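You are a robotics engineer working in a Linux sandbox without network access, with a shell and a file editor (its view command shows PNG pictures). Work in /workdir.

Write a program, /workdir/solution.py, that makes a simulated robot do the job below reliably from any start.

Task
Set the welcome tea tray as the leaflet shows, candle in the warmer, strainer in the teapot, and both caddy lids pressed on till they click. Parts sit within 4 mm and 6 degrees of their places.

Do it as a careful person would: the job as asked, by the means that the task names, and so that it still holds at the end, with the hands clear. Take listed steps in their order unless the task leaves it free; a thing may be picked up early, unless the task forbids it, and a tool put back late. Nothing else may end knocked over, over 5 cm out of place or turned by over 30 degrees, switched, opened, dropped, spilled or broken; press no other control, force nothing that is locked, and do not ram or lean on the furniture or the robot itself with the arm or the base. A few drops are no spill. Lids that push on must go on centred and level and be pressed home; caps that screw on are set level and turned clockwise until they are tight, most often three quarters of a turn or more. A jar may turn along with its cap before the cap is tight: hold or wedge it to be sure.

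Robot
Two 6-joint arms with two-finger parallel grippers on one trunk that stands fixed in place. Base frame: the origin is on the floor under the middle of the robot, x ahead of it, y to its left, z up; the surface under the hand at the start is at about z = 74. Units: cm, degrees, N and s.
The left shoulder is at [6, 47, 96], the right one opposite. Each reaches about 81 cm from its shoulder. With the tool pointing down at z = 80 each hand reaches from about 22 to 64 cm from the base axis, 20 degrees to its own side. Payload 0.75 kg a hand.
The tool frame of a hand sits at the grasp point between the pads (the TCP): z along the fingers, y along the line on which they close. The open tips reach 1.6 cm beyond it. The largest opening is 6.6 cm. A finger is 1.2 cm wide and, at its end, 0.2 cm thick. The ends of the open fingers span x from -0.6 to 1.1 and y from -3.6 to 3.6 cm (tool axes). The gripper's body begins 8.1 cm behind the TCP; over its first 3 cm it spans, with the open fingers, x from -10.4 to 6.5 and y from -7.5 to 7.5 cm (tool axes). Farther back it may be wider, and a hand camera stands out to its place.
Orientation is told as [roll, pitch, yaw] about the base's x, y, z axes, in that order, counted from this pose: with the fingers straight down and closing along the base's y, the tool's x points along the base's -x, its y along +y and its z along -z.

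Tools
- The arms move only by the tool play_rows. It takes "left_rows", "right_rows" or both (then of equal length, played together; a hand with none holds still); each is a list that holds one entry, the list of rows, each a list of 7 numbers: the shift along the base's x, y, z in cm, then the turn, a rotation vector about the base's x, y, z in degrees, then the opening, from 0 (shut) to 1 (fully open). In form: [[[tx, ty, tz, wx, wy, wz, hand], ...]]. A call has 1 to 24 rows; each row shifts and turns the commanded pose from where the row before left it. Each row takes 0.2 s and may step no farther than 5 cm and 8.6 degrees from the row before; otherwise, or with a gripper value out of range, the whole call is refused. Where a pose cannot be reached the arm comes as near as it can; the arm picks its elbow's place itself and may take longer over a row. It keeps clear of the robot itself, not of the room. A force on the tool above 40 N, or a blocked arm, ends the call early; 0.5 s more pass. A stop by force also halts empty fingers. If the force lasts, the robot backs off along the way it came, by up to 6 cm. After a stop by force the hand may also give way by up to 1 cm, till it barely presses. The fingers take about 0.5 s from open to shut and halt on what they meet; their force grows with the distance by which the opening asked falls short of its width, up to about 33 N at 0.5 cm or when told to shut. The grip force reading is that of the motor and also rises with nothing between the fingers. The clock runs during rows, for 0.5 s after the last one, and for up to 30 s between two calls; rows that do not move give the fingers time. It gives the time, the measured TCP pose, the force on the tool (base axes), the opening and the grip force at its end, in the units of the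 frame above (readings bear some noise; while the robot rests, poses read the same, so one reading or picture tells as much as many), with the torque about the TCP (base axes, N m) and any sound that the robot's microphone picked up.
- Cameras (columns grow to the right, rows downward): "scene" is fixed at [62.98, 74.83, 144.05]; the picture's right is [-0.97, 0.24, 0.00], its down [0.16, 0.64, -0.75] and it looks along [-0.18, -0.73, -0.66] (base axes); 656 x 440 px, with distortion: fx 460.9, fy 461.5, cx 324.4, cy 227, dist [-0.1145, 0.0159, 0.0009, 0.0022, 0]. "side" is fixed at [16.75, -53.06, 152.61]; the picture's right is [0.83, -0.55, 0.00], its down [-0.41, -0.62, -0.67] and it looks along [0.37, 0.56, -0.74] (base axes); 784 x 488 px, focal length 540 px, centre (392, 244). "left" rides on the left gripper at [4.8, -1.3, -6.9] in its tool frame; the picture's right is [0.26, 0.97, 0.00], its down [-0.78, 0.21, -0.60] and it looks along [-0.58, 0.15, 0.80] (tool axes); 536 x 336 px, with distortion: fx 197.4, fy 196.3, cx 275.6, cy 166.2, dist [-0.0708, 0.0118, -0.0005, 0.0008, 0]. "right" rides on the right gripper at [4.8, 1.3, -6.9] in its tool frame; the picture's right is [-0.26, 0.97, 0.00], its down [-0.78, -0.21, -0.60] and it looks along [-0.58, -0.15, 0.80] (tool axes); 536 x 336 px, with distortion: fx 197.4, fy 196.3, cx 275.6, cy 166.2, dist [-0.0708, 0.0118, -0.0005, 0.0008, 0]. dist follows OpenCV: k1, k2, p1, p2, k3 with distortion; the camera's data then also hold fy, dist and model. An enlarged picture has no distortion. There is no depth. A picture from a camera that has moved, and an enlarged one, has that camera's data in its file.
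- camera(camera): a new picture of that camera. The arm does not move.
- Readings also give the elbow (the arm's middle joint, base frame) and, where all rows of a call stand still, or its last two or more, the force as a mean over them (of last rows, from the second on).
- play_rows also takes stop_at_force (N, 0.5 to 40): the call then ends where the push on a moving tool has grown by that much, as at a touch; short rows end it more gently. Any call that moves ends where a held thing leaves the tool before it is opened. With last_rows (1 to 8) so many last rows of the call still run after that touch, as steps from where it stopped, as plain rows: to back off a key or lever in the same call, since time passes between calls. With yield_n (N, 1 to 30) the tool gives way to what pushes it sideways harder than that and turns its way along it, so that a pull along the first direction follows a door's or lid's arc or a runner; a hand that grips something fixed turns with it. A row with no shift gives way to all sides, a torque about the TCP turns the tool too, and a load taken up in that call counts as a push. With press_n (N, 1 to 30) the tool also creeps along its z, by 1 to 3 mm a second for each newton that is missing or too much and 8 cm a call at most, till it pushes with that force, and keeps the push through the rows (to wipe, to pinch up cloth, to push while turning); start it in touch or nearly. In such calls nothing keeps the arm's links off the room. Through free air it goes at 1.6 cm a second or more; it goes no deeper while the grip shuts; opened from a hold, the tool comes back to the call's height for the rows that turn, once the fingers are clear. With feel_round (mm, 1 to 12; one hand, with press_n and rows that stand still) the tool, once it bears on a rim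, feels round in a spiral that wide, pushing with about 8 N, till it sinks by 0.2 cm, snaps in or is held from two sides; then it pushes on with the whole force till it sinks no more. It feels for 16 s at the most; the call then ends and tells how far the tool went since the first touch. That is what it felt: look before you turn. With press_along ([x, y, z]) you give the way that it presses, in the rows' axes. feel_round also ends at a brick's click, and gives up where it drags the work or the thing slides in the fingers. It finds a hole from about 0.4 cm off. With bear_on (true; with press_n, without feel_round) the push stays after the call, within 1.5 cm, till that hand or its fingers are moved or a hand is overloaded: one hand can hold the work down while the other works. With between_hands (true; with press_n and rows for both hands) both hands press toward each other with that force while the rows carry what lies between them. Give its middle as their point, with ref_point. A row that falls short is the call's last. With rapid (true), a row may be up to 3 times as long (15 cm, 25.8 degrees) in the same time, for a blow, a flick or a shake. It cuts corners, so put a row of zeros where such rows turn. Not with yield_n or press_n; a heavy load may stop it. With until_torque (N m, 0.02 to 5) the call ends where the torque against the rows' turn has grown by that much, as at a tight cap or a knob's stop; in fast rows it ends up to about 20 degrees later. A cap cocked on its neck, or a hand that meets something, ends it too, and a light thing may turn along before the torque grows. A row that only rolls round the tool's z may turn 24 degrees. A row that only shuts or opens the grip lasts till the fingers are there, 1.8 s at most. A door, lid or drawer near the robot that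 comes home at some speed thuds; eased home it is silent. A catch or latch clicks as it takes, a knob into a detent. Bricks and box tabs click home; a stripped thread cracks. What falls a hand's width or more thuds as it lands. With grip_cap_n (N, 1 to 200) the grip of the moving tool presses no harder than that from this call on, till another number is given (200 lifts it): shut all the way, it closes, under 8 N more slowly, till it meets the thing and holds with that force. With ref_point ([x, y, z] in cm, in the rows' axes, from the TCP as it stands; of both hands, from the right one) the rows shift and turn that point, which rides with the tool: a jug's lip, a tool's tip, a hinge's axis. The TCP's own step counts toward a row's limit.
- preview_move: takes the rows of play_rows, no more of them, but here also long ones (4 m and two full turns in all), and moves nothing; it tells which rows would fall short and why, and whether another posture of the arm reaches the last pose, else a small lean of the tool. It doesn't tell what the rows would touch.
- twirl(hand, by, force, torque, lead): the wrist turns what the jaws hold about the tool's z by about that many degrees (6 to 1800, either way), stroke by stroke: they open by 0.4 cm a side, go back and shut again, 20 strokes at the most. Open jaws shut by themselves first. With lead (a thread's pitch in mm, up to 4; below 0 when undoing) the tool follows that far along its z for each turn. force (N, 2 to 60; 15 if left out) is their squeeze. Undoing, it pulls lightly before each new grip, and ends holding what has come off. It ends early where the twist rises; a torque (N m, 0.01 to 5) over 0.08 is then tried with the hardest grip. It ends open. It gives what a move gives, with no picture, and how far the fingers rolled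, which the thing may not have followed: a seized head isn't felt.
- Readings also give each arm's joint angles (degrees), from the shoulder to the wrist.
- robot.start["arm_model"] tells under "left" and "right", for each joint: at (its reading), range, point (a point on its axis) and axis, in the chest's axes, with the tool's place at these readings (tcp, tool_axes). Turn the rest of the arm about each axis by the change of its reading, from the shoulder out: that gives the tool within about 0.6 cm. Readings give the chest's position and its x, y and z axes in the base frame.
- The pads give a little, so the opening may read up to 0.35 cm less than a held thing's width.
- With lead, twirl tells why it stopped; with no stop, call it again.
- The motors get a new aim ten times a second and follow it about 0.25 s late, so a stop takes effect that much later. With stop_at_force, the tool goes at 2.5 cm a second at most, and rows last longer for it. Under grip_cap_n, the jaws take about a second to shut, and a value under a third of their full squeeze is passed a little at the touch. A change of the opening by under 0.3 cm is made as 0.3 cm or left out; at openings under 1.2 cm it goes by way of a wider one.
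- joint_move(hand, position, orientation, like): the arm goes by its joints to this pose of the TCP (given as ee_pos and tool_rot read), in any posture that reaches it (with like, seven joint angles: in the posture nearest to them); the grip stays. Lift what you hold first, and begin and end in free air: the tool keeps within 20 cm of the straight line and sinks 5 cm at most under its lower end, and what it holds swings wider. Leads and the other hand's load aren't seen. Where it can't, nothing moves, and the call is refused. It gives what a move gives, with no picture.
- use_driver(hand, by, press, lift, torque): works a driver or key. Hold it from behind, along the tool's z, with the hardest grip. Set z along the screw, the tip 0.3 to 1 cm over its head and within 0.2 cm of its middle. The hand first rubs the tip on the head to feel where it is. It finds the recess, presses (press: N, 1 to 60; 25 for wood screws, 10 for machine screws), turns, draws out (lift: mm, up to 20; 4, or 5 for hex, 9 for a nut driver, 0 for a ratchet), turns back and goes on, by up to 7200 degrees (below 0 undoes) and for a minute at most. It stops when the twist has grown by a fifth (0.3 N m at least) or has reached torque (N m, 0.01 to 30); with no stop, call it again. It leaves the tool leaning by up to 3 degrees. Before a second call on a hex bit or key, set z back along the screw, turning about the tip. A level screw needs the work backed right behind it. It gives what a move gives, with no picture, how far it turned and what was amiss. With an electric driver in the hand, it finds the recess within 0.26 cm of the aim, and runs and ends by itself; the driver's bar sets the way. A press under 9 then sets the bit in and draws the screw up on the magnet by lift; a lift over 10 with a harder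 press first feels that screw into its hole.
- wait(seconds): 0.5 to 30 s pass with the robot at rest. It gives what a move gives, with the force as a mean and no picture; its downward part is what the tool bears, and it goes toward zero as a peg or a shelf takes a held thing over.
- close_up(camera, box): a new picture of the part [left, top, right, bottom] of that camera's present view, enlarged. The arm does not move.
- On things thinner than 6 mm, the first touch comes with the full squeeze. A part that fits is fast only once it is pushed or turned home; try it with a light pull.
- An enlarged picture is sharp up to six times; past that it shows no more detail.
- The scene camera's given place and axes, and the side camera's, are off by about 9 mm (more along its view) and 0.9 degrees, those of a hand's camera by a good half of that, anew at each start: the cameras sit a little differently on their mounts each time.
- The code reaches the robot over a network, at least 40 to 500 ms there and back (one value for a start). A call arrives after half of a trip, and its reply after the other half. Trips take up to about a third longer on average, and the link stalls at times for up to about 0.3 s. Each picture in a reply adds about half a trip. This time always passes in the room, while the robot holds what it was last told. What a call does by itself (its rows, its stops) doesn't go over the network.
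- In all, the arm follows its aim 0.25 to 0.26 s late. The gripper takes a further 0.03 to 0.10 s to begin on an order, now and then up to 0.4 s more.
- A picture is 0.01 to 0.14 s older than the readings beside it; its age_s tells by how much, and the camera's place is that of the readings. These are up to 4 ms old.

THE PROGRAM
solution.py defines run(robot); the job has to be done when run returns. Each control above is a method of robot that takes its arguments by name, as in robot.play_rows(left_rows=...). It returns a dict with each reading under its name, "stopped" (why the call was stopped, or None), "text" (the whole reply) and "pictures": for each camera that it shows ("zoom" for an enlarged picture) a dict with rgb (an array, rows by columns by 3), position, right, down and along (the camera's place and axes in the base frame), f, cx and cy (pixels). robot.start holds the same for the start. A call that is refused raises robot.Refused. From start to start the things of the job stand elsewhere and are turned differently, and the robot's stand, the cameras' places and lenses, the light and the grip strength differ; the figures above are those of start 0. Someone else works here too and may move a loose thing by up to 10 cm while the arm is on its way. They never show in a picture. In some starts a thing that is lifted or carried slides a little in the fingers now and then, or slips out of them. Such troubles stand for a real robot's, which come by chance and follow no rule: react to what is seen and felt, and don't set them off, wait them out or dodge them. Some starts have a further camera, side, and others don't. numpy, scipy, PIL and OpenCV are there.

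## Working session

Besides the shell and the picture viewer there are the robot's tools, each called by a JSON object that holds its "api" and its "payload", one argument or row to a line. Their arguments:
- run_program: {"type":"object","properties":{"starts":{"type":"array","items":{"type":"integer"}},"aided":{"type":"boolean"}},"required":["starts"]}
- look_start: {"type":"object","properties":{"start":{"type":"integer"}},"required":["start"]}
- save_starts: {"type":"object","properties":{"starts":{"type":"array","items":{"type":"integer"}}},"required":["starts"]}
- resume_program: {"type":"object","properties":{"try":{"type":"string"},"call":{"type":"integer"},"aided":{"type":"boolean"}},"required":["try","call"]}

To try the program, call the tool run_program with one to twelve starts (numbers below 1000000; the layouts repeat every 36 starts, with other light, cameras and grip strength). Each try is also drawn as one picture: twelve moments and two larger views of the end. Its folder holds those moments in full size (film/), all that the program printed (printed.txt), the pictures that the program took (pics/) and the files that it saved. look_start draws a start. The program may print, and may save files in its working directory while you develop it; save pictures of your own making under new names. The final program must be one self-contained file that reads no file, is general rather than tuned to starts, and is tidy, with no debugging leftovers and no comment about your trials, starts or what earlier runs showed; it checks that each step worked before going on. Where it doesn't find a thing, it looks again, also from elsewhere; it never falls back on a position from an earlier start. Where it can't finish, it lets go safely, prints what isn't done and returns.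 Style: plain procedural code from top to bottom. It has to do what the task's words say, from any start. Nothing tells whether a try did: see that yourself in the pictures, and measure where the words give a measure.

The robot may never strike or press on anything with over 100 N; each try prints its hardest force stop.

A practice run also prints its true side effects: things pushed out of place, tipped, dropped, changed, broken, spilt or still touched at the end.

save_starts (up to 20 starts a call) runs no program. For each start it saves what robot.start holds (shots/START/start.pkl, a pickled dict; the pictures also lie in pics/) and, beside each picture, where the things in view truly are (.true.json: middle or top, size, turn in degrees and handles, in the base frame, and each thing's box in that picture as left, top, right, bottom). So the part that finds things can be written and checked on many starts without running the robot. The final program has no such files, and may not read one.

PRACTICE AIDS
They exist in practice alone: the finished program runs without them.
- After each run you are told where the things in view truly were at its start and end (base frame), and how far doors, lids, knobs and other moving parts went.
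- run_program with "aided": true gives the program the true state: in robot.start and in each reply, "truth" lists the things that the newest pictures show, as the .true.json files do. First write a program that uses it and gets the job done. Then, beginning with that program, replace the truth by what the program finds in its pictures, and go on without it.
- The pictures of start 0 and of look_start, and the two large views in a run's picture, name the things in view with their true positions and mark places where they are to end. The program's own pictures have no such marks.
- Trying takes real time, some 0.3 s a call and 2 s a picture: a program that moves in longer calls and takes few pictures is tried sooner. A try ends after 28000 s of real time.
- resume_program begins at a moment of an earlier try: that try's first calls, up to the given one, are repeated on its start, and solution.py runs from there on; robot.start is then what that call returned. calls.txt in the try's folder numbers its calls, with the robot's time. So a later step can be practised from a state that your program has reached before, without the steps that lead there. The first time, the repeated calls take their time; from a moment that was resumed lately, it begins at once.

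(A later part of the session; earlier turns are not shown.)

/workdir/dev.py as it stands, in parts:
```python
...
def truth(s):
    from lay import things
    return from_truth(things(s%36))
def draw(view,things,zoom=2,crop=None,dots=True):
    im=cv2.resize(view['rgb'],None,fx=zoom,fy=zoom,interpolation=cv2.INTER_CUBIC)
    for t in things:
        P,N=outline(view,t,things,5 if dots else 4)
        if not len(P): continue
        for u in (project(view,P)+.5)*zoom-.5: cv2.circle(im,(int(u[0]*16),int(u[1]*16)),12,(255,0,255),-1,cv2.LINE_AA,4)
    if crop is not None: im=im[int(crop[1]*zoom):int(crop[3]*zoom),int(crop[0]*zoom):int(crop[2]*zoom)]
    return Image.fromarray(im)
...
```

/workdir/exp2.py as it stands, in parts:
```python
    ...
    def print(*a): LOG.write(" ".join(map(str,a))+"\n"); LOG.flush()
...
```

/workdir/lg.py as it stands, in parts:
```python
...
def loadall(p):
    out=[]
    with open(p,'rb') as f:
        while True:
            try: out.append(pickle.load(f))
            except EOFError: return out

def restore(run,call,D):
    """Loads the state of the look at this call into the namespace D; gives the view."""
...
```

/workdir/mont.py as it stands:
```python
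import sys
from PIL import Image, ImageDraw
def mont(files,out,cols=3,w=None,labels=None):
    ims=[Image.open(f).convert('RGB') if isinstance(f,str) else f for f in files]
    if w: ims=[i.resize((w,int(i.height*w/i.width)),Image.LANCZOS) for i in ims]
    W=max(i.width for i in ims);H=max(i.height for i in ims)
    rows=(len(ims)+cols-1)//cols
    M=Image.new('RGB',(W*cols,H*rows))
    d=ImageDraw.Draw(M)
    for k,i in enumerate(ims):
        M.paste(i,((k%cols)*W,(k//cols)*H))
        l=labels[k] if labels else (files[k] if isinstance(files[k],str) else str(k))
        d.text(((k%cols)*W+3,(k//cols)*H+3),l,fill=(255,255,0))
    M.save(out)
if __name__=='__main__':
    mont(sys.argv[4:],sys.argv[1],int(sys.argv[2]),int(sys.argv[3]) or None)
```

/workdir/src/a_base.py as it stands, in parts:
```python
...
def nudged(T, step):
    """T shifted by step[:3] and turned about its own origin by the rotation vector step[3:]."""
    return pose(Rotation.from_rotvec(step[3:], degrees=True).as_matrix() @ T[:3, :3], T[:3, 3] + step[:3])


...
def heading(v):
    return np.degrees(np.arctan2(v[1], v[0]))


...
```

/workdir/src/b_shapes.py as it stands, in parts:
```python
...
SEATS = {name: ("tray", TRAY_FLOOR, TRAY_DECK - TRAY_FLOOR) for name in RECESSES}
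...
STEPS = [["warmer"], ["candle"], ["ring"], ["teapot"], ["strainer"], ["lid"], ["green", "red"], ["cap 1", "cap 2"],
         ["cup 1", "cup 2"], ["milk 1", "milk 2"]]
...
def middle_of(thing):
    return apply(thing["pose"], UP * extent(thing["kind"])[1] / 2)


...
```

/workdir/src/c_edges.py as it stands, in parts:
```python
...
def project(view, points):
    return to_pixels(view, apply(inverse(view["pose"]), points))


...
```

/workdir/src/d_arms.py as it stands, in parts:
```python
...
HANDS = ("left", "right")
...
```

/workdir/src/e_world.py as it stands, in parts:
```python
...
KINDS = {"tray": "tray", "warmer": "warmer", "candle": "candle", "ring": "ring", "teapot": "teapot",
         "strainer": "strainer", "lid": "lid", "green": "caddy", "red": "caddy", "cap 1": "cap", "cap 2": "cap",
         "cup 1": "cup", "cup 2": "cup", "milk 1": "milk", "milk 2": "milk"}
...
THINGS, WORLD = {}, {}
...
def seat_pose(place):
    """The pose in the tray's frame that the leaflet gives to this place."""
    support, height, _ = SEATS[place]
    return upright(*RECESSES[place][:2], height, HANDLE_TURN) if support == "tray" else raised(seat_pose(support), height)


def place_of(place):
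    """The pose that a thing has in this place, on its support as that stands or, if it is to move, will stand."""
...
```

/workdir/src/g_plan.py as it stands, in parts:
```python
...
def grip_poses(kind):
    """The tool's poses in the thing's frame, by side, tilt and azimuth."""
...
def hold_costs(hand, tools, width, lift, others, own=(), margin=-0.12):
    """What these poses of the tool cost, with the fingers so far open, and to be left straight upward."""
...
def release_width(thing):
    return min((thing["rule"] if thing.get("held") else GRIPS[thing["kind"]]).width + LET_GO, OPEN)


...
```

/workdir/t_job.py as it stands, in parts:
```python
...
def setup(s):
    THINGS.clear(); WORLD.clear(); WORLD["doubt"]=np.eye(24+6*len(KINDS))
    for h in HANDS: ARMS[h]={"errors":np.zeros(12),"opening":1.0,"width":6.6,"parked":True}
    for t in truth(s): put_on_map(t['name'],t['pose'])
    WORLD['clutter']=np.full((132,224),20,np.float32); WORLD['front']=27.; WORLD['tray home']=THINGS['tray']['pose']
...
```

```bash
cd /workdir && awk -F'|' '$1>420' runs/019_start199/log.txt | grep -E -- "->|set down|TROUBLE|END|find|LOST" | cut -c1-100 | head -70
```

```text
425|  set down green green [56.74 -1.73 74.69] lean 0
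449|  set down green None [35.50 -0.50 74.00] lean 0
458|green -> green right cost 2.4 tilt 30 spot False
466|  set down green green [56.78 -1.71 74.68] lean 0
487|  set down green green [56.76 -1.73 74.68] lean 0
509|  set down green green [56.77 -1.72 74.68] lean 0
534|  set down green None [35.50 -0.50 74.00] lean 0
542|green -> green right cost 2.5 tilt 30 spot False
549|  set down green green [56.86 -1.68 74.67] lean 0
568|  set down green green [56.82 -1.67 74.67] lean 0
589|  set down green green [56.80 -1.68 74.67] lean 0
611|  set down green None [35.50 -0.50 74.00] lean 0
619|green -> green right cost 2.5 tilt 30 spot False
626|  set down green green [56.79 -1.66 74.68] lean 0
651|  set down green green [56.83 -1.64 74.67] lean 0
673|  set down green green [56.82 -1.66 74.67] lean 0
694|  set down green None [35.50 -0.50 74.00] lean 0
702|green -> green right cost 2.5 tilt 30 spot False
710|  set down green green [56.87 -1.64 74.67] lean 0
735|  set down green green [56.82 -1.67 74.67] lean 0
752|  set down green green [56.83 -1.67 74.67] lean 0
772|  set down green None [35.50 -0.50 74.00] lean 0
780|green -> green right cost 2.5 tilt 30 spot False
788|  set down green green [56.88 -1.66 74.66] lean 0
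809|  set down green green [56.84 -1.67 74.66] lean 0
830|  set down green green [56.84 -1.67 74.66] lean 0
851|  set down green None [35.50 -0.50 74.00] lean 0
859|green -> green right cost 2.5 tilt 30 spot False
866|  set down green green [56.89 -1.65 74.66] lean 0
889|  set down green green [56.87 -1.68 74.66] lean 0
910|  set down green green [56.86 -1.68 74.65] lean 0
934|  set down green None [35.50 -0.50 74.00] lean 0
942|red -> red right cost 4.2 tilt 45 spot False
951|  set down red red [56.12  5.41 74.65] lean 0
964|cap 2 -> cap 2 right cost 5.0 tilt 45 spot False
973|  set down cap 2 cap 2 [56.10  5.52 79.40] lean 0
999|cup 1 -> cup 1 right cost 1.5 tilt 6 spot True
1010|  set down cup 1 None [ 38.50 -33.50  74.00] lean 0
1018|cup 1 -> cup 1 right cost 1.0 tilt 0 spot True
1025|  set down cup 1 None [ 38.50 -33.50  74.00] lean 0
1033|cup 1 -> cup 1 right cost 1.0 tilt 0 spot True
1040|  set down cup 1 None [ 38.50 -33.50  74.00] lean 0
1048|cup 1 -> cup 1 right cost 1.0 tilt 0 spot True
1055|  set down cup 1 None [ 38.50 -33.50  74.00] lean 0
1063|cup 1 -> cup 1 right cost 1.0 tilt 0 spot True
1070|  set down cup 1 None [ 38.50 -33.50  74.00] lean 0
1078|cup 1 -> cup 1 right cost 1.0 tilt 0 spot True
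1085|  set down cup 1 None [ 38.50 -33.50  74.00] lean 0
1093|cup 1 -> cup 1 right cost 1.0 tilt 0 spot True
1100|  set down cup 1 None [ 38.50 -33.50  74.00] lean 0
1108|cup 1 -> cup 1 right cost 1.0 tilt 0 spot True
1115|  set down cup 1 None [ 38.50 -33.50  74.00] lean 0
1123|cup 1 -> cup 2 right cost 7.6 tilt 0 spot True
1130|  set down cup 1 None [ 38.50 -15.50  74.00] lean 0
1138|cup 1 -> cup 2 left cost 4.2 tilt 42 spot False
1148|  set down cup 1 cup 2 [66.35  6.42 74.59] lean 0
1164|END ['teapot in its place', 'strainer in its place', 'lid in its place', 'green in its place', 
```

```bash
cd /workdir && export OMP_NUM_THREADS=1 OPENBLAS_NUM_THREADS=1 && python3 - <<'E'
from lg import *; from dev import *
import dev
ims=[]
for c in (231,239,241,243):
    v=restore('019_start199',c,dev.__dict__)
    ims.append(draw(v,[THINGS[k] for k in ('tray','warmer','ring')],zoom=1.3) if c>231 else draw(v,[THINGS['teapot']],zoom=1.3))
    print(c,v['pose'][:3,3],THINGS['teapot']['pose'][:3,3],heading(THINGS['teapot']['pose'][:,0]))
W=Image.new('RGB',(2*ims[0].width,2*ims[0].height))
for k,im in enumerate(ims): W.paste(im,(k%2*im.width,k//2*im.height))
W.save('pics/v199.png')
E
```

```text
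231 [ 34.52 -17.75  88.25] [ 41.42 -14.08  74.06] 40.07027223346125
239 [ 41.78 -14.46 100.81] [ 50.16 -13.24  74.  ] 36.32938473746586
241 [ 43.83 -19.12 100.75] [ 50.15 -13.24  74.  ] 36.3254644258999
243 [ 37.15  -8.91 100.9 ] [ 50.15 -13.24  74.  ] 36.32791419021814
```

View /workdir/pics/v199.png

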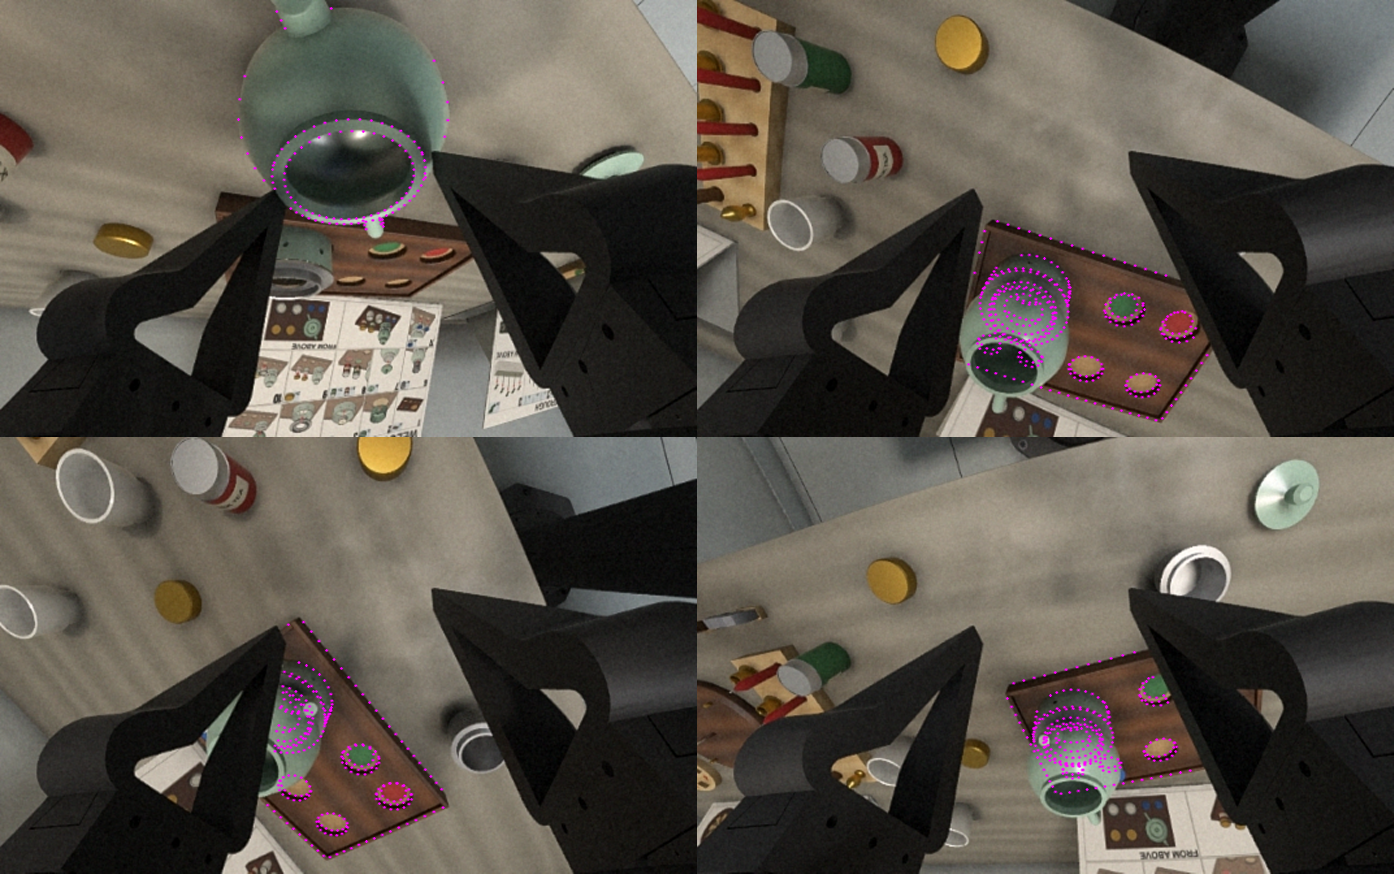

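```bash
cd /workdir && export OMP_NUM_THREADS=1 OPENBLAS_NUM_THREADS=1 && python3 - <<'E'
from lg import *; from dev import *
import dev
S=loadall('runs/019_start199/snaps.pkl')
last=None
for s in S:
    t=s['things'].get('teapot')
    if t and s['call']<240:
        h=round(heading(t['pose'][:,0]))
        if h!=last: print(s['call'],s['hand'],t['pose'][:3,3],h,t['held'])
        last=h
ims=[]
for c in [s['call'] for s in S if s['found'] is None and s['hand']=='left'][:7]+[174,177]:
    v=restore('019_start199',c,dev.__dict__)
    u=project(v,middle_of(THINGS['teapot']))
    im=Image.fromarray(v['rgb']).crop((u[0]-90,u[1]-90,u[0]+90,u[1]+90)).resize((400,400),Image.BICUBIC); ims.append(im)
W=Image.new('RGB',(1200,1200))
for k,im in enumerate(ims): W.paste(im,(k%3*400,k//3*400))
W.save('pics/v199.png')
E
```

```text
4 left [66.42 22.2  74.01] 76 False
181 left [ 41.11 -14.12  76.16] 40 True
239 right [ 50.16 -13.24  74.  ] 36 False
```

View /workdir/pics/v199.png

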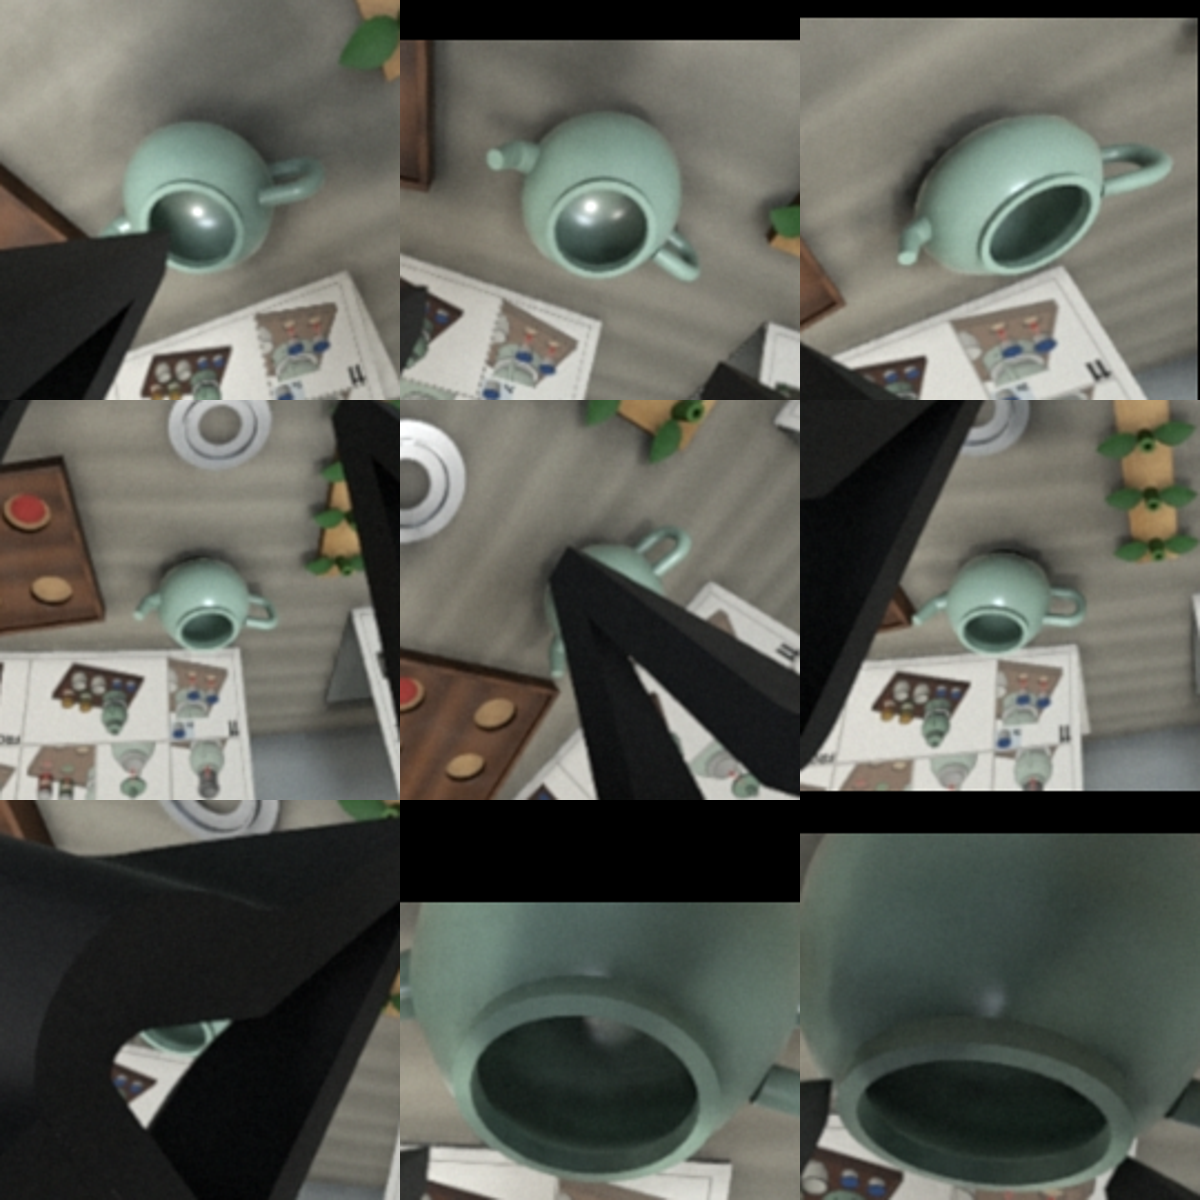

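```bash
cd /workdir && export OMP_NUM_THREADS=1 OPENBLAS_NUM_THREADS=1 && python3 - <<'E'
from lg import *; from dev import *
import dev
ims=[]
for c in (187,226,239,243,311,1142):
    S=loadall('runs/019_start199/snaps.pkl'); c=min([s['call'] for s in S if s['call']>=c])
    v=restore('019_start199',c,dev.__dict__)
    t=dict(THINGS.get('teapot',dict(name='teapot',kind='teapot')))
    if c>234: t['pose']=place_of('teapot')
    u=project(v,middle_of(t)); print(c,u,heading(t['pose'][:,0]))
    r=130 if c<234 else 70
    ims.append(draw(v,[t],zoom=200/r,crop=(u[0]-r,u[1]-r,u[0]+r,u[1]+r)) if min(u)>r else draw(v,[t],zoom=.75))
W=Image.new('RGB',(1200,800))
for k,im in enumerate(ims): W.paste(im,(k%3*400,k//3*400))
W.save('pics/v199.png')
E
```

```text
187 [304.5   26.68] 40.328659316290114
226 [262.89  63.87] 40.04779619025498
239 [244.08 258.06] 36.26111925314403
243 [289.07 252.57] 36.27772608213172
311 [-18.08 186.22] 36.28102138988373
1146 [449.94 247.61] 36.40984444330615
```

View /workdir/pics/v199.png

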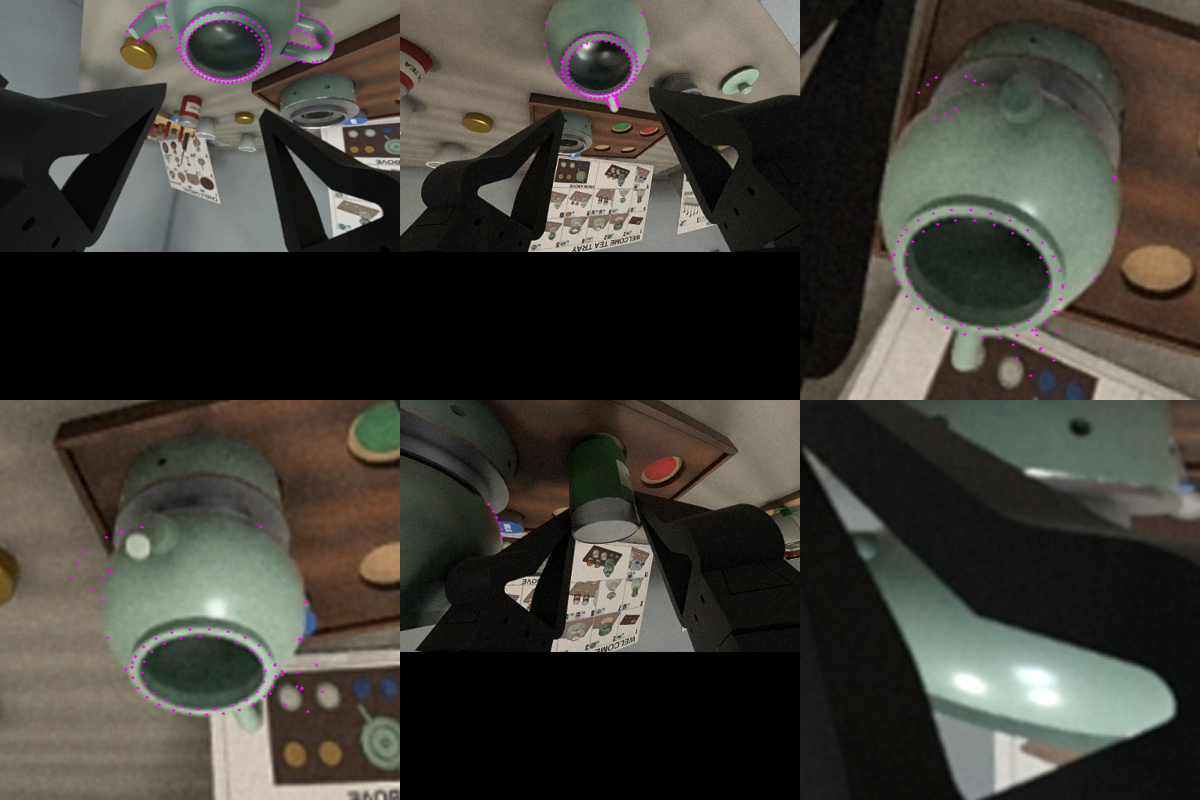

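```bash
cd /workdir && export OMP_NUM_THREADS=1 OPENBLAS_NUM_THREADS=1 && cat t_job.py | head -40; cat > t_19.py <<'E'
from dev import *
import dev
from t_job import setup
def costs(T):
    filled,out=[{"kind":"tray","pose":T}],[]
    for step in STEPS:
        ends=[{"kind":KINDS[p],"pose":T@seat_pose(p)} for p in step]
        for p,end in zip(step,ends):
            tools=end["pose"]@grip_poses(end["kind"])
            out.append(min(hold_costs(h,tools,release_width(end),SEATS[p][2]+.5,filled,[end]).min() for h in HANDS))
        filled+=ends
    return np.array(out)
setup(19); home=THINGS['tray']['pose']; print(home[:3,3],heading(home[:,0])); print([p for s in STEPS for p in s])
np.set_printoptions(precision=1)
for dx,dy in ((0,0),(-4,0),(-3,-3),(-3,3),(-8,0),(-8,-5),(-8,5),(-12,0),(-12,-6)):
    for turn in (-28,-14,0,14,28):
        print(dx,dy,turn,costs(nudged(home,np.r_[dx,dy,0,0,0,turn])))
print([(s,round(heading(truth(s)[0]['pose'][:,0]))) for s in range(36)])
E
python3 t_19.py
```

```text
# plays the job on the true layout without a robot
from dev import *
import dev
v0=None
def setup(s):
    THINGS.clear(); WORLD.clear(); WORLD["doubt"]=np.eye(24+6*len(KINDS))
    for h in HANDS: ARMS[h]={"errors":np.zeros(12),"opening":1.0,"width":6.6,"parked":True}
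    for t in truth(s): put_on_map(t['name'],t['pose'])
    WORLD['clutter']=np.full((132,224),20,np.float32); WORLD['front']=27.; WORLD['tray home']=THINGS['tray']['pose']
def play_job(s,prep=None):
    setup(s); LOG.clear(); tries=collections.Counter(); t0=time.process_time(); worst=0
    if prep: prep()
    for _ in range(40):
        got=[]
        def slide(robot,end,hand,grip): THINGS['tray']['pose']=end
        dev.take=lambda robot,leg: got.append(leg); dev.slide_tray=slide
        if settle_tray(None,tries):
            if not got: continue
            leg=got[0]
        else: leg=next_leg(tries)
        if leg is None: break
        t=leg['thing']; worst=max(worst,leg['cost'])
        t.update(rule=leg['rule'],grip=inverse(leg['grip']),held=True,hand=leg['hand'],seat=None,goal=leg['place'],spot=leg['spot'],stalls=0)
        place,end=destination(t); t.update(held=False,seat=place,pose=end); enter(t,end,True)
        LOG.append('%s%s:%s%d/%.0f'%(t['name'].replace(' ',''),'' if place else '~',leg['hand'][0].upper(),round(180-lean(leg['grip'])),leg['cost']))
    print(s,'%.0fs'%(time.process_time()-t0),'worst %.0f'%worst,' '.join(l for l in LOG if l[0]=='[' or '~' in l or float(l.split('/')[1])>9),'OPEN' if open_places() else '',open_places() or '',flush=True)
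if __name__=='__main__':
    for s in map(int,sys.argv[1:]): play_job(s)
[61.2 -4.2 74. ] 96.00000000000001
['warmer', 'candle', 'ring', 'teapot', 'strainer', 'lid', 'green', 'red', 'cap 1', 'cap 2', 'cup 1', 'cup 2', 'milk 1', 'milk 2']
0 0 -28 [0.6 2.5 0.9 0.6 1.1 0.6 0.8 0.8 1.2 1.1 inf inf 1.5 inf]
0 0 -14 [0.6 2.8 1.  0.6 1.1 0.6 0.8 0.7 1.2 1.1 inf 5.  2.5 inf]
0 0 0 [0.6 3.3 1.  0.6 1.1 0.6 0.8 0.7 1.2 1.1 inf 1.6 inf inf]
0 0 14 [0.7 5.1 1.  0.6 1.1 0.6 0.9 0.7 1.2 1.  inf 1.  inf inf]
0 0 28 [ 0.7 19.9  1.   0.7  1.2  0.7  0.8  0.7  1.1  1.   2.3  0.7  inf  inf]
-4 0 -28 [0.6 1.9 0.9 0.6 1.1 0.6 0.7 0.7 1.1 1.  inf 5.6 1.4 3.1]
-4 0 -14 [0.6 2.  0.9 0.6 1.1 0.6 0.7 0.6 1.1 1.  inf 1.6 1.9 inf]
-4 0 0 [ 0.6  2.1  0.9  0.6  1.1  0.6  0.7  0.6  1.1  1.  14.1  0.9  3.5  inf]
-4 0 14 [0.6 2.5 0.9 0.6 1.1 0.6 0.8 0.6 1.1 1.  1.6 0.7 inf inf]
-4 0 28 [0.7 3.3 1.  0.6 1.1 0.6 0.8 0.6 1.  1.  1.2 0.7 inf inf]
-3 -3 -28 [0.6 1.8 0.9 0.6 1.  0.6 0.8 0.7 1.2 1.1 inf inf 1.4 3.1]
-3 -3 -14 [0.6 1.9 0.9 0.6 1.1 0.6 0.8 0.7 1.2 1.1 inf 4.3 1.9 inf]
-3 -3 0 [0.6 2.  0.9 0.6 1.1 0.6 0.9 0.7 1.2 1.  inf 1.4 3.6 inf]
-3 -3 14 [0.6 2.3 0.9 0.6 1.1 0.6 0.9 0.7 1.1 1.  inf 0.9 inf inf]
-3 -3 28 [0.6 3.  1.  0.6 1.1 0.6 0.7 0.6 1.  1.  2.1 0.7 inf inf]
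-3 3 -28 [0.6 2.4 0.9 0.6 1.1 0.6 0.7 0.7 1.1 1.  inf 4.8 1.4 4.4]
-3 3 -14 [0.6 2.5 0.9 0.6 1.1 0.6 0.7 0.6 1.1 1.  inf 1.4 2.1 inf]
-3 3 0 [0.6 3.  1.  0.6 1.1 0.6 0.7 0.6 1.1 1.  3.2 0.8 inf inf]
-3 3 14 [0.7 4.3 1.  0.6 1.1 0.6 0.7 0.6 1.1 1.  1.4 0.7 inf inf]
-3 3 28 [ 0.7 14.   1.   0.7  1.1  0.6  0.7  0.6  1.1  1.   1.   0.6  inf  inf]
-8 0 -28 [ 0.6  1.7  0.9  0.5  1.   0.5  0.7  0.6  1.1  1.  12.   1.8  1.2  2.1]
-8 0 -14 [0.6 1.7 0.9 0.5 1.  0.5 0.7 0.6 1.  1.  2.6 1.  1.5 4.3]
-8 0 0 [0.6 1.8 0.9 0.6 1.  0.6 0.7 0.6 1.1 1.  1.6 0.7 2.2 inf]
-8 0 14 [0.6 1.9 0.9 0.6 1.1 0.6 0.7 0.6 1.1 1.  1.  0.6 inf inf]
-8 0 28 [0.6 2.1 0.9 0.6 1.1 0.6 0.7 0.6 1.  1.  0.8 0.6 inf inf]
-8 -5 -28 [0.5 1.6 0.9 0.5 1.  0.5 0.8 0.7 1.1 1.1 2.6 1.3 1.2 1.8]
-8 -5 -14 [0.5 1.7 0.9 0.5 1.  0.5 0.8 0.6 1.1 1.  2.9 1.4 1.5 3.3]
-8 -5 0 [0.6 1.7 0.9 0.5 1.  0.5 0.8 0.6 1.1 1.  2.9 1.  2.1 inf]
-8 -5 14 [ 0.6  1.7  0.9  0.5  1.   0.5  0.8  0.6  1.   1.   1.6  0.7 16.4  inf]
-8 -5 28 [0.6 1.8 0.9 0.6 1.  0.6 0.7 0.6 1.  1.  1.2 0.7 inf inf]
-8 5 -28 [0.6 1.9 0.9 0.6 1.1 0.6 0.6 0.6 1.  1.  1.7 1.2 1.3 2.4]
-8 5 -14 [0.6 2.  0.9 0.6 1.1 0.6 0.6 0.6 1.  1.  1.2 0.8 1.6 inf]
-8 5 0 [0.6 2.1 0.9 0.6 1.1 0.6 0.6 0.6 1.  0.9 1.  0.6 2.8 inf]
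-8 5 14 [0.6 2.4 0.9 0.6 1.1 0.6 0.6 0.6 1.  0.9 0.8 0.6 inf inf]
-8 5 28 [0.6 3.1 1.  0.6 1.1 0.6 0.6 0.6 1.  0.9 0.7 0.6 inf inf]
-12 0 -28 [0.5 1.7 0.9 0.5 1.  0.5 0.6 0.6 1.  1.  1.8 1.1 1.1 1.6]
-12 0 -14 [0.5 1.7 0.9 0.5 1.  0.5 0.6 0.6 1.  1.  1.2 0.7 1.3 2.4]
-12 0 0 [0.5 1.7 0.9 0.5 1.  0.5 0.6 0.6 1.  1.  1.  0.6 1.7 inf]
-12 0 14 [0.6 1.7 0.9 0.5 1.  0.5 0.6 0.6 1.  1.  0.8 0.6 3.2 inf]
-12 0 28 [0.6 1.8 0.9 0.6 1.  0.6 0.7 0.6 1.  1.  0.7 0.6 inf inf]
-12 -6 -28 [0.5 1.6 0.9 0.5 1.  0.5 0.7 0.6 1.  1.  1.2 0.8 1.1 1.5]
-12 -6 -14 [0.5 1.6 0.9 0.5 1.  0.5 0.7 0.6 1.  1.  1.2 0.9 1.3 1.9]
-12 -6 0 [0.5 1.6 0.9 0.5 1.  0.5 0.7 0.6 1.  1.  1.2 0.8 1.6 4.3]
-12 -6 14 [0.5 1.6 0.9 0.5 1.  0.5 0.8 0.6 1.  1.  1.1 0.7 2.4 inf]
-12 -6 28 [0.5 1.7 0.9 0.5 1.  0.5 0.7 0.6 0.9 0.9 0.9 0.6 inf inf]
[(0, -85), (1, -90), (2, -95), (3, -82), (4, -90), (5, -87), (6, -98), (7, -86), (8, -87), (9, -87), (10, -90), (11, -89), (12, -91), (13, -93), (14, -92), (15, -91), (16, -88), (17, -88), (18, -91), (19, 96), (20, -98), (21, -91), (22, -95), (23, -90), (24, -90), (25, -85), (26, -87), (27, -86), (28, -91), (29, -84), (30, -89), (31, -94), (32, -87), (33, -90), (34, -87), (35, 91)]
```

```bash
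cd /workdir && export OMP_NUM_THREADS=1 OPENBLAS_NUM_THREADS=1 && python3 t_job.py 19 35 2>&1 | cut -c1-900; grep -h -E "top view|shift" runs/019_start{191,202,205,183,186,189,194,197,201,208,211}/log.txt | cut -c1-90
```

```text
19 27s worst 9 warmer~:L0/5 [first place milk 2 2.4 -> inf] ring~:L3/6 [first place cup 1 6.6 -> inf] cup2~:R12/8 teapot~:L36/8  
35 13s worst 9 [tray to [-1.91 -1.1   0.    0.    0.   -8.  ] [] []] [pinch right [-14.32   7.5 ] tilt 0.0 cost 1.4 twist 0.2] candle~:L3/7 cup2~:R21/6  
295|   top view filter [ 0.21 -0.35 -0.04] (0.9333759546279907, 219)
295|   top view fresh  [ 0.21 -0.31 -0.04] 0.64
305|   shift [-0.21  0.31  0.00] miss [-0.08  0.06 -0.23]
310|   top view filter [ 0.01  0.04 -0.03] (0.9441325068473816, 225)
310|   top view fresh  [ 0.04  0.08 -0.03] 0.68
331|   top view filter [ 0.15  0.12 -0.04] (0.923031747341156, 226)
331|   top view fresh  [ 0.18  0.14 -0.04] 0.78
344|   shift [-0.18 -0.14  0.00] miss [ 0.02 -0.00 -0.09]
349|   top view filter [ 0.00  0.01 -0.03] (0.9262430667877197, 230)
349|   top view fresh  [ 0.03  0.03 -0.03] 0.78
153|   top view filter [ 0.01  0.14 -0.02] (0.912860631942749, 245)
153|   top view fresh  [ 0.02  0.16 -0.02] 0.70
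163|   shift [-0.02 -0.16  0.00] miss [ 0.03 -0.06  0.14]
168|   top view filter [-0.03  0.02 -0.01] (0.8917074799537659, 246)
168|   top view fresh  [-0.03  0.04 -0.01] 0.67
190|   top view filter [-0.05  0.09 -0.00] (0.8861384391784668, 232)
190|   top view fresh  [-0.03  0.12 -0.00] 0.74
192|   top view filter [ 0.16  0.16 -0.02] (0.8258914947509766, 219)
192|   top view fresh  [ 0.17  0.20 -0.02] 0.49
215|   top view filter [ 0.09  0.29 -0.03] (0.8228549957275391, 218)
215|   top view fresh  [ 0.07  0.33 -0.04] 0.71
226|   shift [-0.07 -0.33  0.00] miss [ 0.04 -0.12  0.29]
231|   top view filter [ 0.11  0.16 -0.04] (0.8557793498039246, 198)
231|   top view fresh  [ 0.09  0.20 -0.05] 0.73
245|   shift [-0.09 -0.20  0.00] miss [ 0.13 -0.05 -0.03]
250|   top view filter [ 0.10 -0.04 -0.04] (0.888236939907074, 199)
250|   top view fresh  [ 0.11 -0.01 -0.04] 0.71
190|   top view filter [ 0.14 -0.05 -0.04] (0.8980077505111694, 242)
190|   top view fresh  [ 0.12 -0.03 -0.04] 0.66
200|   shift [-0.12  0.03  0.00] miss [-0.14  0.01  0.07]
205|   top view filter [-0.10  0.10 -0.02] (0.8953210115432739, 241)
205|   top view fresh  [-0.12  0.13 -0.02] 0.63
215|   shift [ 0.12 -0.13  0.00] miss [-0.09  0.05 -0.17]
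220|   top view filter [-0.15  0.10 -0.02] (0.9015526175498962, 239)
220|   top view fresh  [-0.15  0.12 -0.02] 0.62
228|   shift [ 0.15 -0.12  0.00] miss [0.01 0.07 0.06]
268|   top view filter [ 0.15 -0.07  0.01] (0.9190434217453003, 233)
268|   top view fresh  [ 0.15 -0.06  0.01] 0.77
278|   shift [-0.15  0.06 -0.00] miss [ 0.18 -0.09  0.28]
283|   top view filter [ 0.07 -0.01  0.01] (0.9221407771110535, 233)
283|   top view fresh  [0.07 0.01 0.01] 0.76
171|   top view filter [-0.25 -0.14 -0.02] (0.8809124827384949, 227)
171|   top view fresh  [-0.23 -0.11 -0.02] 0.71
181|   shift [0.23 0.11 0.00] miss [-0.22  0.08 -0.05]
186|   top view filter [-0.17  0.03 -0.02] (0.8726261258125305, 228)
186|   top view fresh  [-0.15  0.06 -0.02] 0.69
199|   shift [ 0.15 -0.06  0.00] miss [ 0.11 -0.12  0.11]
204|   top view filter [ 0.08 -0.08 -0.01] (0.8825067281723022, 227)
204|   top view fresh  [ 0.11 -0.06 -0.00] 0.66
216|   shift [-0.11  0.06  0.00] miss [-0.07 -0.01  0.07]
238|   top view filter [ 0.00 -0.10  0.00] (0.8723900318145752, 227)
238|   top view fresh  [ 0.03 -0.07  0.00] 0.74
177|   top view filter [ 0.04  0.12 -0.03] (0.9077723622322083, 181)
177|   top view fresh  [ 0.02  0.16 -0.04] 0.62
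189|   shift [-0.02 -0.16  0.00] miss [-0.03  0.06 -0.12]
194|   top view filter [-0.01  0.09 -0.02] (0.8603149652481079, 181)
194|   top view fresh  [-0.01  0.10 -0.02] 0.63
212|   top view filter [ 0.09  0.05 -0.02] (0.8945720195770264, 185)
212|   top view fresh  [ 0.09  0.08 -0.02] 0.71
150|   top view filter [ 0.14 -0.05 -0.08] (0.9017109274864197, 213)
150|   top view fresh  [ 0.14 -0.04 -0.07] 0.67
160|   shift [-0.14  0.04  0.00] miss [ 0.16 -0.08  0.03]
165|   top view filter [ 0.10 -0.07 -0.05] (0.8880429863929749, 203)
165|   top view fresh  [ 0.11 -0.04 -0.05] 0.75
185|   top view filter [ 0.18  0.08 -0.04] (0.8960859775543213, 204)
185|   top view fresh  [ 0.23  0.09 -0.04] 0.71
194|   shift [-0.23 -0.09  0.00] miss [ 0.04 -0.05  0.06]
199|   top view filter [-0.03  0.12 -0.03] (0.9211305975914001, 204)
199|   top view fresh  [ 0.00  0.14 -0.03] 0.76
168|   top view filter [-0.06 -0.26 -0.00] (0.9504549503326416, 214)
168|   top view fresh  [-0.07 -0.25 -0.00] 0.70
178|   shift [0.07 0.25 0.00] miss [-0.05  0.00  0.14]
183|   top view filter [ 0.06 -0.05 -0.01] (0.9256280064582825, 214)
183|   top view fresh  [ 0.07 -0.03 -0.01] 0.75
201|   top view filter [ 0.22  0.06 -0.01] (0.9341877102851868, 214)
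201|   top view fresh  [ 0.23  0.07 -0.01] 0.73
215|   shift [-0.23 -0.07  0.00] miss [-0.04  0.02  0.03]
249|   top view filter [ 0.01  0.13 -0.01] (0.9382503628730774, 211)
249|   top view fresh  [ 0.02  0.15 -0.01] 0.75
177|   top view filter [ 0.15 -0.15  0.01] (0.9014352560043335, 225)
177|   top view fresh  [ 0.16 -0.13  0.02] 0.66
187|   shift [-0.16  0.13 -0.00] miss [-0.02 -0.01 -0.04]
192|   top view filter [-0.05 -0.01  0.02] (0.9051781892776489, 214)
192|   top view fresh  [-0.04  0.02  0.02] 0.65
229|   top view filter [ 0.12 -0.02  0.06] (0.9188621640205383, 225)
229|   top view fresh  [ 0.17 -0.02  0.06] 0.75
241|   shift [-0.17  0.02 -0.00] miss [-0.17 -0.05 -0.11]
246|   top view filter [-0.11  0.00  0.05] (0.9001234173774719, 221)
246|   top view fresh  [-0.08  0.02  0.05] 0.80
248|   top view filter [ 0.20 -0.38 -0.03] (0.8260790705680847, 197)
248|   top view fresh  [ 0.15 -0.39 -0.04] 0.58
259|   shift [-0.15  0.39  0.00] miss [0.01 0.03 0.42]
264|   top view filter [ 0.06 -0.08 -0.05] (0.8182550072669983, 195)
264|   top view fresh  [ 0.05 -0.07 -0.05] 0.60
287|   top view filter [ 0.22 -0.03 -0.04] (0.8497822284698486, 194)
287|   top view fresh  [ 0.23 -0.03 -0.03] 0.79
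301|   shift [-0.23  0.03  0.00] miss [-0.03  0.18  0.15]
306|   top view filter [ 0.01  0.11 -0.04] (0.8126473426818848, 192)
306|   top view fresh  [ 0.00  0.11 -0.04] 0.75
164|   top view filter [-0.09  0.07 -0.03] (0.9022418260574341, 227)
164|   top view fresh  [-0.13  0.10 -0.03] 0.63
174|   shift [ 0.13 -0.10  0.00] miss [0.07 0.05 0.03]
179|   top view filter [ 0.05  0.09 -0.02] (0.8972275853157043, 235)
179|   top view fresh  [ 0.08  0.10 -0.02] 0.72
192|   shift [-0.08 -0.10  0.00] miss [ 0.03 -0.06 -0.02]
197|   top view filter [ 0.05 -0.04 -0.02] (0.9159666895866394, 234)
197|   top view fresh  [ 0.05 -0.03 -0.02] 0.70
217|   top view filter [ 0.10  0.01 -0.02] (0.9145313501358032, 231)
217|   top view fresh  [ 0.11  0.03 -0.02] 0.76
```

```bash
cd /workdir && for s in 191 208 186 189; do echo "== $s"; grep -E -- "^[0-9]+\|[a-z].* -> |set down|TROUBLE|END|find|LOST|tray to|slid|first|>> st" runs/019_start$s/log.txt | sed -E 's/ +/ /g; s/\[[^]]*\] lean 0//; s/ spot False//; s/ cost / c/; s/ tilt / t/; s/set down/sd/' | cut -c1-80 | tr '\n' ';' | cut -c1-3000; echo; done; python3 stats.py 019 | cut -c1-250 | head -20
```

```text
== 191
30|tray to [-1.91 1.10 0.00 0.00 0.00 0.00] [] [];44| slid [-1.78 1.27 0.05 -0.42 0.02 0.43] of [-1.91 1.07 0.02 -0.19 0.06 -0.04];46|find tray left [57.01 4.01 74.00];48|warmer -> warmer left c2.2 t15;57| sd warmer warmer ;70|candle -> candle left c6.8 t15;78| sd candle None ;86|candle -> candle left c7.7 t15;93| sd candle None ;101|candle -> candle left c7.8 t15;108| sd candle None ;116|candle -> candle left c7.7 t15;123| sd candle None ;131|warmer -> warmer left c6.9 t15 spot True;141| sd warmer None ;149|candle -> candle left c2.3 t6;156| sd candle candle ;171| sd candle candle ;178| >> stopped in row 1 (left hand): the force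 on the tool passed its limit at ;180|tray to [-0.15 -0.19 0.05 -0.11 0.05 7.60] [] [];192| slid [-0.58 -0.66 -0.04 0.04 0.16 7.13] of [-0.10 -0.25 0.05 -0.15 -0.00 7.;194|find tray left [56.40 3.39 74.00];196|warmer -> warmer left c1.9 t12;203| sd warmer warmer ;223|ring -> ring left c2.4 t15;231| sd ring ring ;245|teapot -> teapot left c6.7 t36;254| sd teapot teapot ;271|strainer -> strainer left c2.5 t24;279| sd strainer strainer ;310|lid -> lid left c2.5 t27;317| sd lid lid ;349|green -> green right c4.9 t48;357| sd green green ;373| sd green green ;386|red -> red right c3.6 t39;394| sd red red ;414| sd red red ;425|cap 2 -> cap 1 right c5.5 t48;435| sd cap 2 cap 1 ;457|cap 1 -> cap 2 right c4.1 t36;465| sd cap 1 cap 2 ;491|cup 1 -> cup 1 right c2.3 t33;499| sd cup 1 cup 1 ;512|cup 2 -> cup 2 right c2.3 t27;519| sd cup 2 cup 2 ;529|milk 2 -> milk 1 left c2.6 t21;538| sd milk 2 milk 1 ;551|milk 1 -> milk 2 left c3.8 t36;558| sd milk 1 milk 2 ;575|END [];

== 208
30|tray to [-3.46 -2.00 0.00 -0.00 0.00 24.00] ['candle', 'strainer'] [('candle';39| sd candle None ;47|tray to [-3.47 -1.96 0.05 0.10 0.00 23.94] ['strainer'] [('strainer', np.floa;57| sd strainer None ;65|tray to [-3.47 -2.05 0.05 0.06 0.02 24.00] [] [];80| slid [-3.38 -2.24 0.06 -0.32 -0.18 23.97] of [-3.49 -2.06 0.07 -0.04 0.04 23;82|find tray right [ 53.27 -11.02 74.00];85|warmer -> warmer left c3.5 t27;93| sd warmer warmer ;106|candle -> candle left c19.0 t6 spot True;114| sd candle None ;123|candle -> candle right c15.1 t18;131| sd candle None ;140|candle -> candle right c15.1 t18;147| sd candle candle ;164|ring -> ring left c3.7 t27;172| sd ring ring ;186|teapot -> teapot left c8.6 t24 spot True;196| sd teapot None ;205|teapot -> teapot left c3.6 t33;214| sd teapot teapot ;228|strainer -> strainer right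 c3.0 t24;236| sd strainer strainer ;264|lid -> lid right c2.2 t27;271| sd lid lid ;306|green -> green right c2.3 t18;313| sd green green ;329|red -> red right c1.7 t18;336| sd red red ;345|cap 1 -> cap 1 right c2.9 t18;353| sd cap 1 cap 1 ;378|cap 2 -> cap 2 right c3.2 t27;387| sd cap 2 cap 2 ;413|cup 2 -> cup 1 right c1.2 t6;420| sd cup 2 cup 1 ;433|cup 1 -> cup 2 right c1.6 t15;442| sd cup 1 cup 2 ;455|milk 2 -> milk 1 right c2.0 t15;465| sd milk 2 milk 1 ;474| sd milk 2 milk 1 ;498| sd milk 2 None ;506|milk 2 -> milk 1 left c1.9 t18;514| sd milk 2 milk 1 ;527|milk 1 -> milk 2 right c1.9 t12;535| sd milk 1 milk 2 ;550|END [];

== 186
30|warmer -> warmer left c2.0 t9;37| sd warmer warmer ;55|candle -> candle left c4.6 t12;63| sd candle candle ;87|ring -> ring left c2.4 t15;97| sd ring ring ;98| >> stopped in row 1 (left hand): the held thing left the tool; the commanded;98|TROUBLE the left arm was stopped in row 1 (left hand): the held thing left th;99|find ring left [44.28 31.93 74.00];103|ring -> ring left c2.4 t15;111| sd ring ring ;123|teapot -> teapot left c2.7 t21;132| sd teapot teapot ;147|strainer -> strainer left c2.6 t27;155| sd strainer strainer ;219|lid -> lid left c2.0 t21;227| sd lid lid ;238|green -> green right c4.2 t45;246| sd green green ;267| sd green green ;279|red -> red right c3.0 t30;288| sd red red ;302|cap 1 -> cap 1 right c4.9 t42;310| sd cap 1 cap 1 ;336|cap 2 -> cap 2 right c3.8 t30;343| sd cap 2 cap 2 ;368|cup 1 -> cup 1 right c2.2 t30;376| sd cup 1 cup 1 ;377| >> stopped in row 8 (right hand): the held thing left the tool; the command;377|TROUBLE the right arm was stopped in row 8 (right hand): the held thing left;378|find cup 1 right [ 55.98 -14.73 74.00];382|cup 2 -> cup 1 right c2.9 t39;389| sd cup 2 cup 1 ;401|cup 1 -> cup 2 right c4.2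 t42 spot True;409| sd cup 1 None ;417|cup 1 -> cup 2 right c1.7 t12;424| sd cup 1 cup 2 ;438|milk 2 -> milk 1 right c5.2 t6 spot True;448| sd milk 2 None ;456|milk 2 -> milk 1 left c1.6 t12;464| sd milk 2 milk 1 ;476|milk 1 -> milk 2 right c5.3 t9 spot True;485| sd milk 1 None ;493|milk 1 -> milk 2 left c1.6 t12;501| sd milk 1 milk 2 ;519|END [];

== 189
30|warmer -> warmer left c1.3 t3;37| sd warmer warmer ;50|candle -> candle left c2.6 t6;57| sd candle candle ;79| sd candle candle ;89|ring -> ring left c1.7 t6;96| sd ring ring ;97| >> stopped in row 8 (left hand): the held thing left the tool; the commanded;97|TROUBLE the left arm was stopped in row 8 (left hand): the held thing left th;98|find ring left [49.84 33.75 74.00];106|ring -> ring left c1.7 t6;115| sd ring ring ;129|teapot -> teapot left c2.2 t9;139| sd teapot teapot ;153|strainer -> strainer left c1.9 t12;161| sd strainer strainer ;194|lid -> lid left c1.4 t15;201| sd lid lid ;212|green -> green left c5.1 t45;220| sd green green ;231|red -> red right c4.8 t51;239| sd red red ;240| >> stopped in row 11 (right hand): the held thing left the tool; the comman;240|TROUBLE the right arm was stopped in row 11 (right hand): the held thing lef;241|find red right [ 35.21 -22.76 74.00];245|red -> red left c3.9 t39;254| sd red red ;266|cap 2 -> cap 1 right c8.0 t3 spot True;269| LOST cap 2 0.13 180;269|TROUBLE the cap 2 is not where it was;270|find cap 2 right [ 42.13 -23.12 74.02];272|cap 1 -> cap 1 right c8.4 t18 spot True;280| sd cap 1 None ;288|cap 1 -> cap 1 left c3.4 t30;296| sd cap 1 cap 1 ;321|cap 2 -> cap 2 right c5.9 t48;329| sd cap 2 cap 2 ;340| sd cap 2 cap 2 ;361|cup 1 -> cup 1 right c4.2 t42;370| sd cup 1 cup 1 ;371| >> stopped in row 7 (right hand): the held thing left the tool; the command;371|TROUBLE the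 right arm was stopped in row 7 (right hand): the held thing left;372|find cup 1 right [ 54.33 -17.67 74.00];376|cup 2 -> cup 1 right c5.0 t48;383| sd cup 2 cup 1 ;397|cup 1 -> cup 2 right c10.8 t90 spot True;406| sd cup 1 None [ 34.01 -21.67 76.54] lean 86;414|cup 1 -> cup 2 right c2.7 t36 spot True;422| sd cup 1 None ;430|cup 1 -> cup 2 left c1.6 t18;440| sd cup 1 cup 2 ;450|milk 2 -> milk 1 left c1.9 t12;458| sd milk 2 milk 1 ;470|milk 1 -> milk 2 left c2.0 t12;479| sd milk 1 milk 2 ;498|END [];

warmer    attempts [1, 1, 1, 1, 1, 2, 2, 2, 2, 2, 2, 2, 2] 
    level min 0.78 askew-level max 0.02 off max 0.13 askew z [-0.11 -0.03] lean max 0.7 | in hand [0.68 0.72 0.77] locate [0.1  0.67 0.77] width [0.3  0.45] sprang [0.28 0.15 0.28]
candle    attempts [1, 1, 1, 1, 2, 2, 3, 3, 4, 4, 4, 7] 
    level min 0.62 askew-level max 0.15 off max 0.13 askew z [-0.22  0.07] lean max 6.2 | in hand [0.65 0.74 0.79] locate [0.55 0.6  0.71] width [0.58 3.7 ] sprang [0.33 0.17 0.38]
ring      attempts [1, 1, 1, 1, 1, 1, 1, 1, 1, 1, 1, 2] 
    level min 0.59 askew-level max 0.04 off max 0.20 askew z [0.06 0.15] lean max 0.9 | in hand [0.64 0.67 0.75] locate [0.6  0.62 0.7 ] width [0.14 0.27] sprang [0.16 0.31 0.11]
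teapot    attempts [1, 1, 1, 1, 1, 1, 1, 1, 1, 1, 1] 
    level min 0.72 askew-level max 0.01 off max 0.26 askew z [-0.04  0.1 ] lean max 0.8 | in hand [0.67 0.67 0.73] locate [0.67 0.7  0.77] width [5.84 5.95] sprang [0.34 0.29 0.22]
strainer  attempts [1, 1, 1, 1, 1, 1, 1, 1, 1, 1, 1, 1, 1, 1, 1, 1, 1, 1, 1, 1, 1, 1, 1, 1, 3, 3] 
    level min 0.68 askew-level max 0.02 off max 0.33 askew z [-0.11  0.08] lean max 0.5 | in hand [0.63 0.67 0.74] locate [0.63 0.69 0.78] width [4.73 4.81] sprang [0.33 0.18 0.21]
lid       attempts [1, 1, 1, 1, 1, 1, 1, 1, 1, 1, 1, 1, 1, 1, 1, 1, 1, 1, 1, 1] 
    level min 0.55 askew-level max 0.01 off max 0.44 askew z [-0.07  0.06] lean max 0.7 | in hand [0.55 0.66 0.75] locate [0.53 0.64 0.72] width [1.45 1.48] sprang [0.21 0.16 0.29]
green     attempts [1, 1, 1, 1, 2, 2, 3, 3, 3, 4, 5] 
    level min 0.71 askew-level max 0.06 off max 0.12 askew z [-0.04  0.16] lean max 0.5 | in hand [0.68 0.75 0.8 ] locate [0.58 0.72 0.79] width [4.24 4.29] sprang [0.57 0.16 0.33]
red       attempts [1, 1, 1, 1, 1, 1, 1, 1, 1, 1, 1, 4] 
    level min 0.69 askew-level max 0.05 off max 0.17 askew z [-0.25  0.09] lean max 2.0 | in hand [0.65 0.74 0.81] locate [0.57 0.69 0.78] width [4.23 4.29] sprang [0.28 0.1  0.14]
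cap       attempts [1, 1, 1, 1, 1, 1, 1, 1, 1, 1, 1, 1, 1, 1, 1, 1, 1, 1, 1, 1, 1, 2, 2] 
    level min 0.69 askew-level max 0.10 off max 0.14 askew z [0.09 0.33] lean max 0.8 | in hand [0.72 0.8  0.85] locate [0.12 0.76 0.82] width [4.62 4.7 ] sprang [1.   0.12 0.66]
cup       attempts [1, 1, 1, 1, 1, 1, 1, 1, 1, 1, 1, 1, 1, 1, 1, 1, 1, 1, 1, 1, 1, 2, 2] 
    level min 0.75 askew-level max 0.03 off max 0.15 askew z [-0.12  0.02] lean max 0.9 | in hand [0.65 0.71 0.8 ] locate [0.62 0.73 0.83] width [5.43 5.66] sprang [0.2  0.1  0.35]
```

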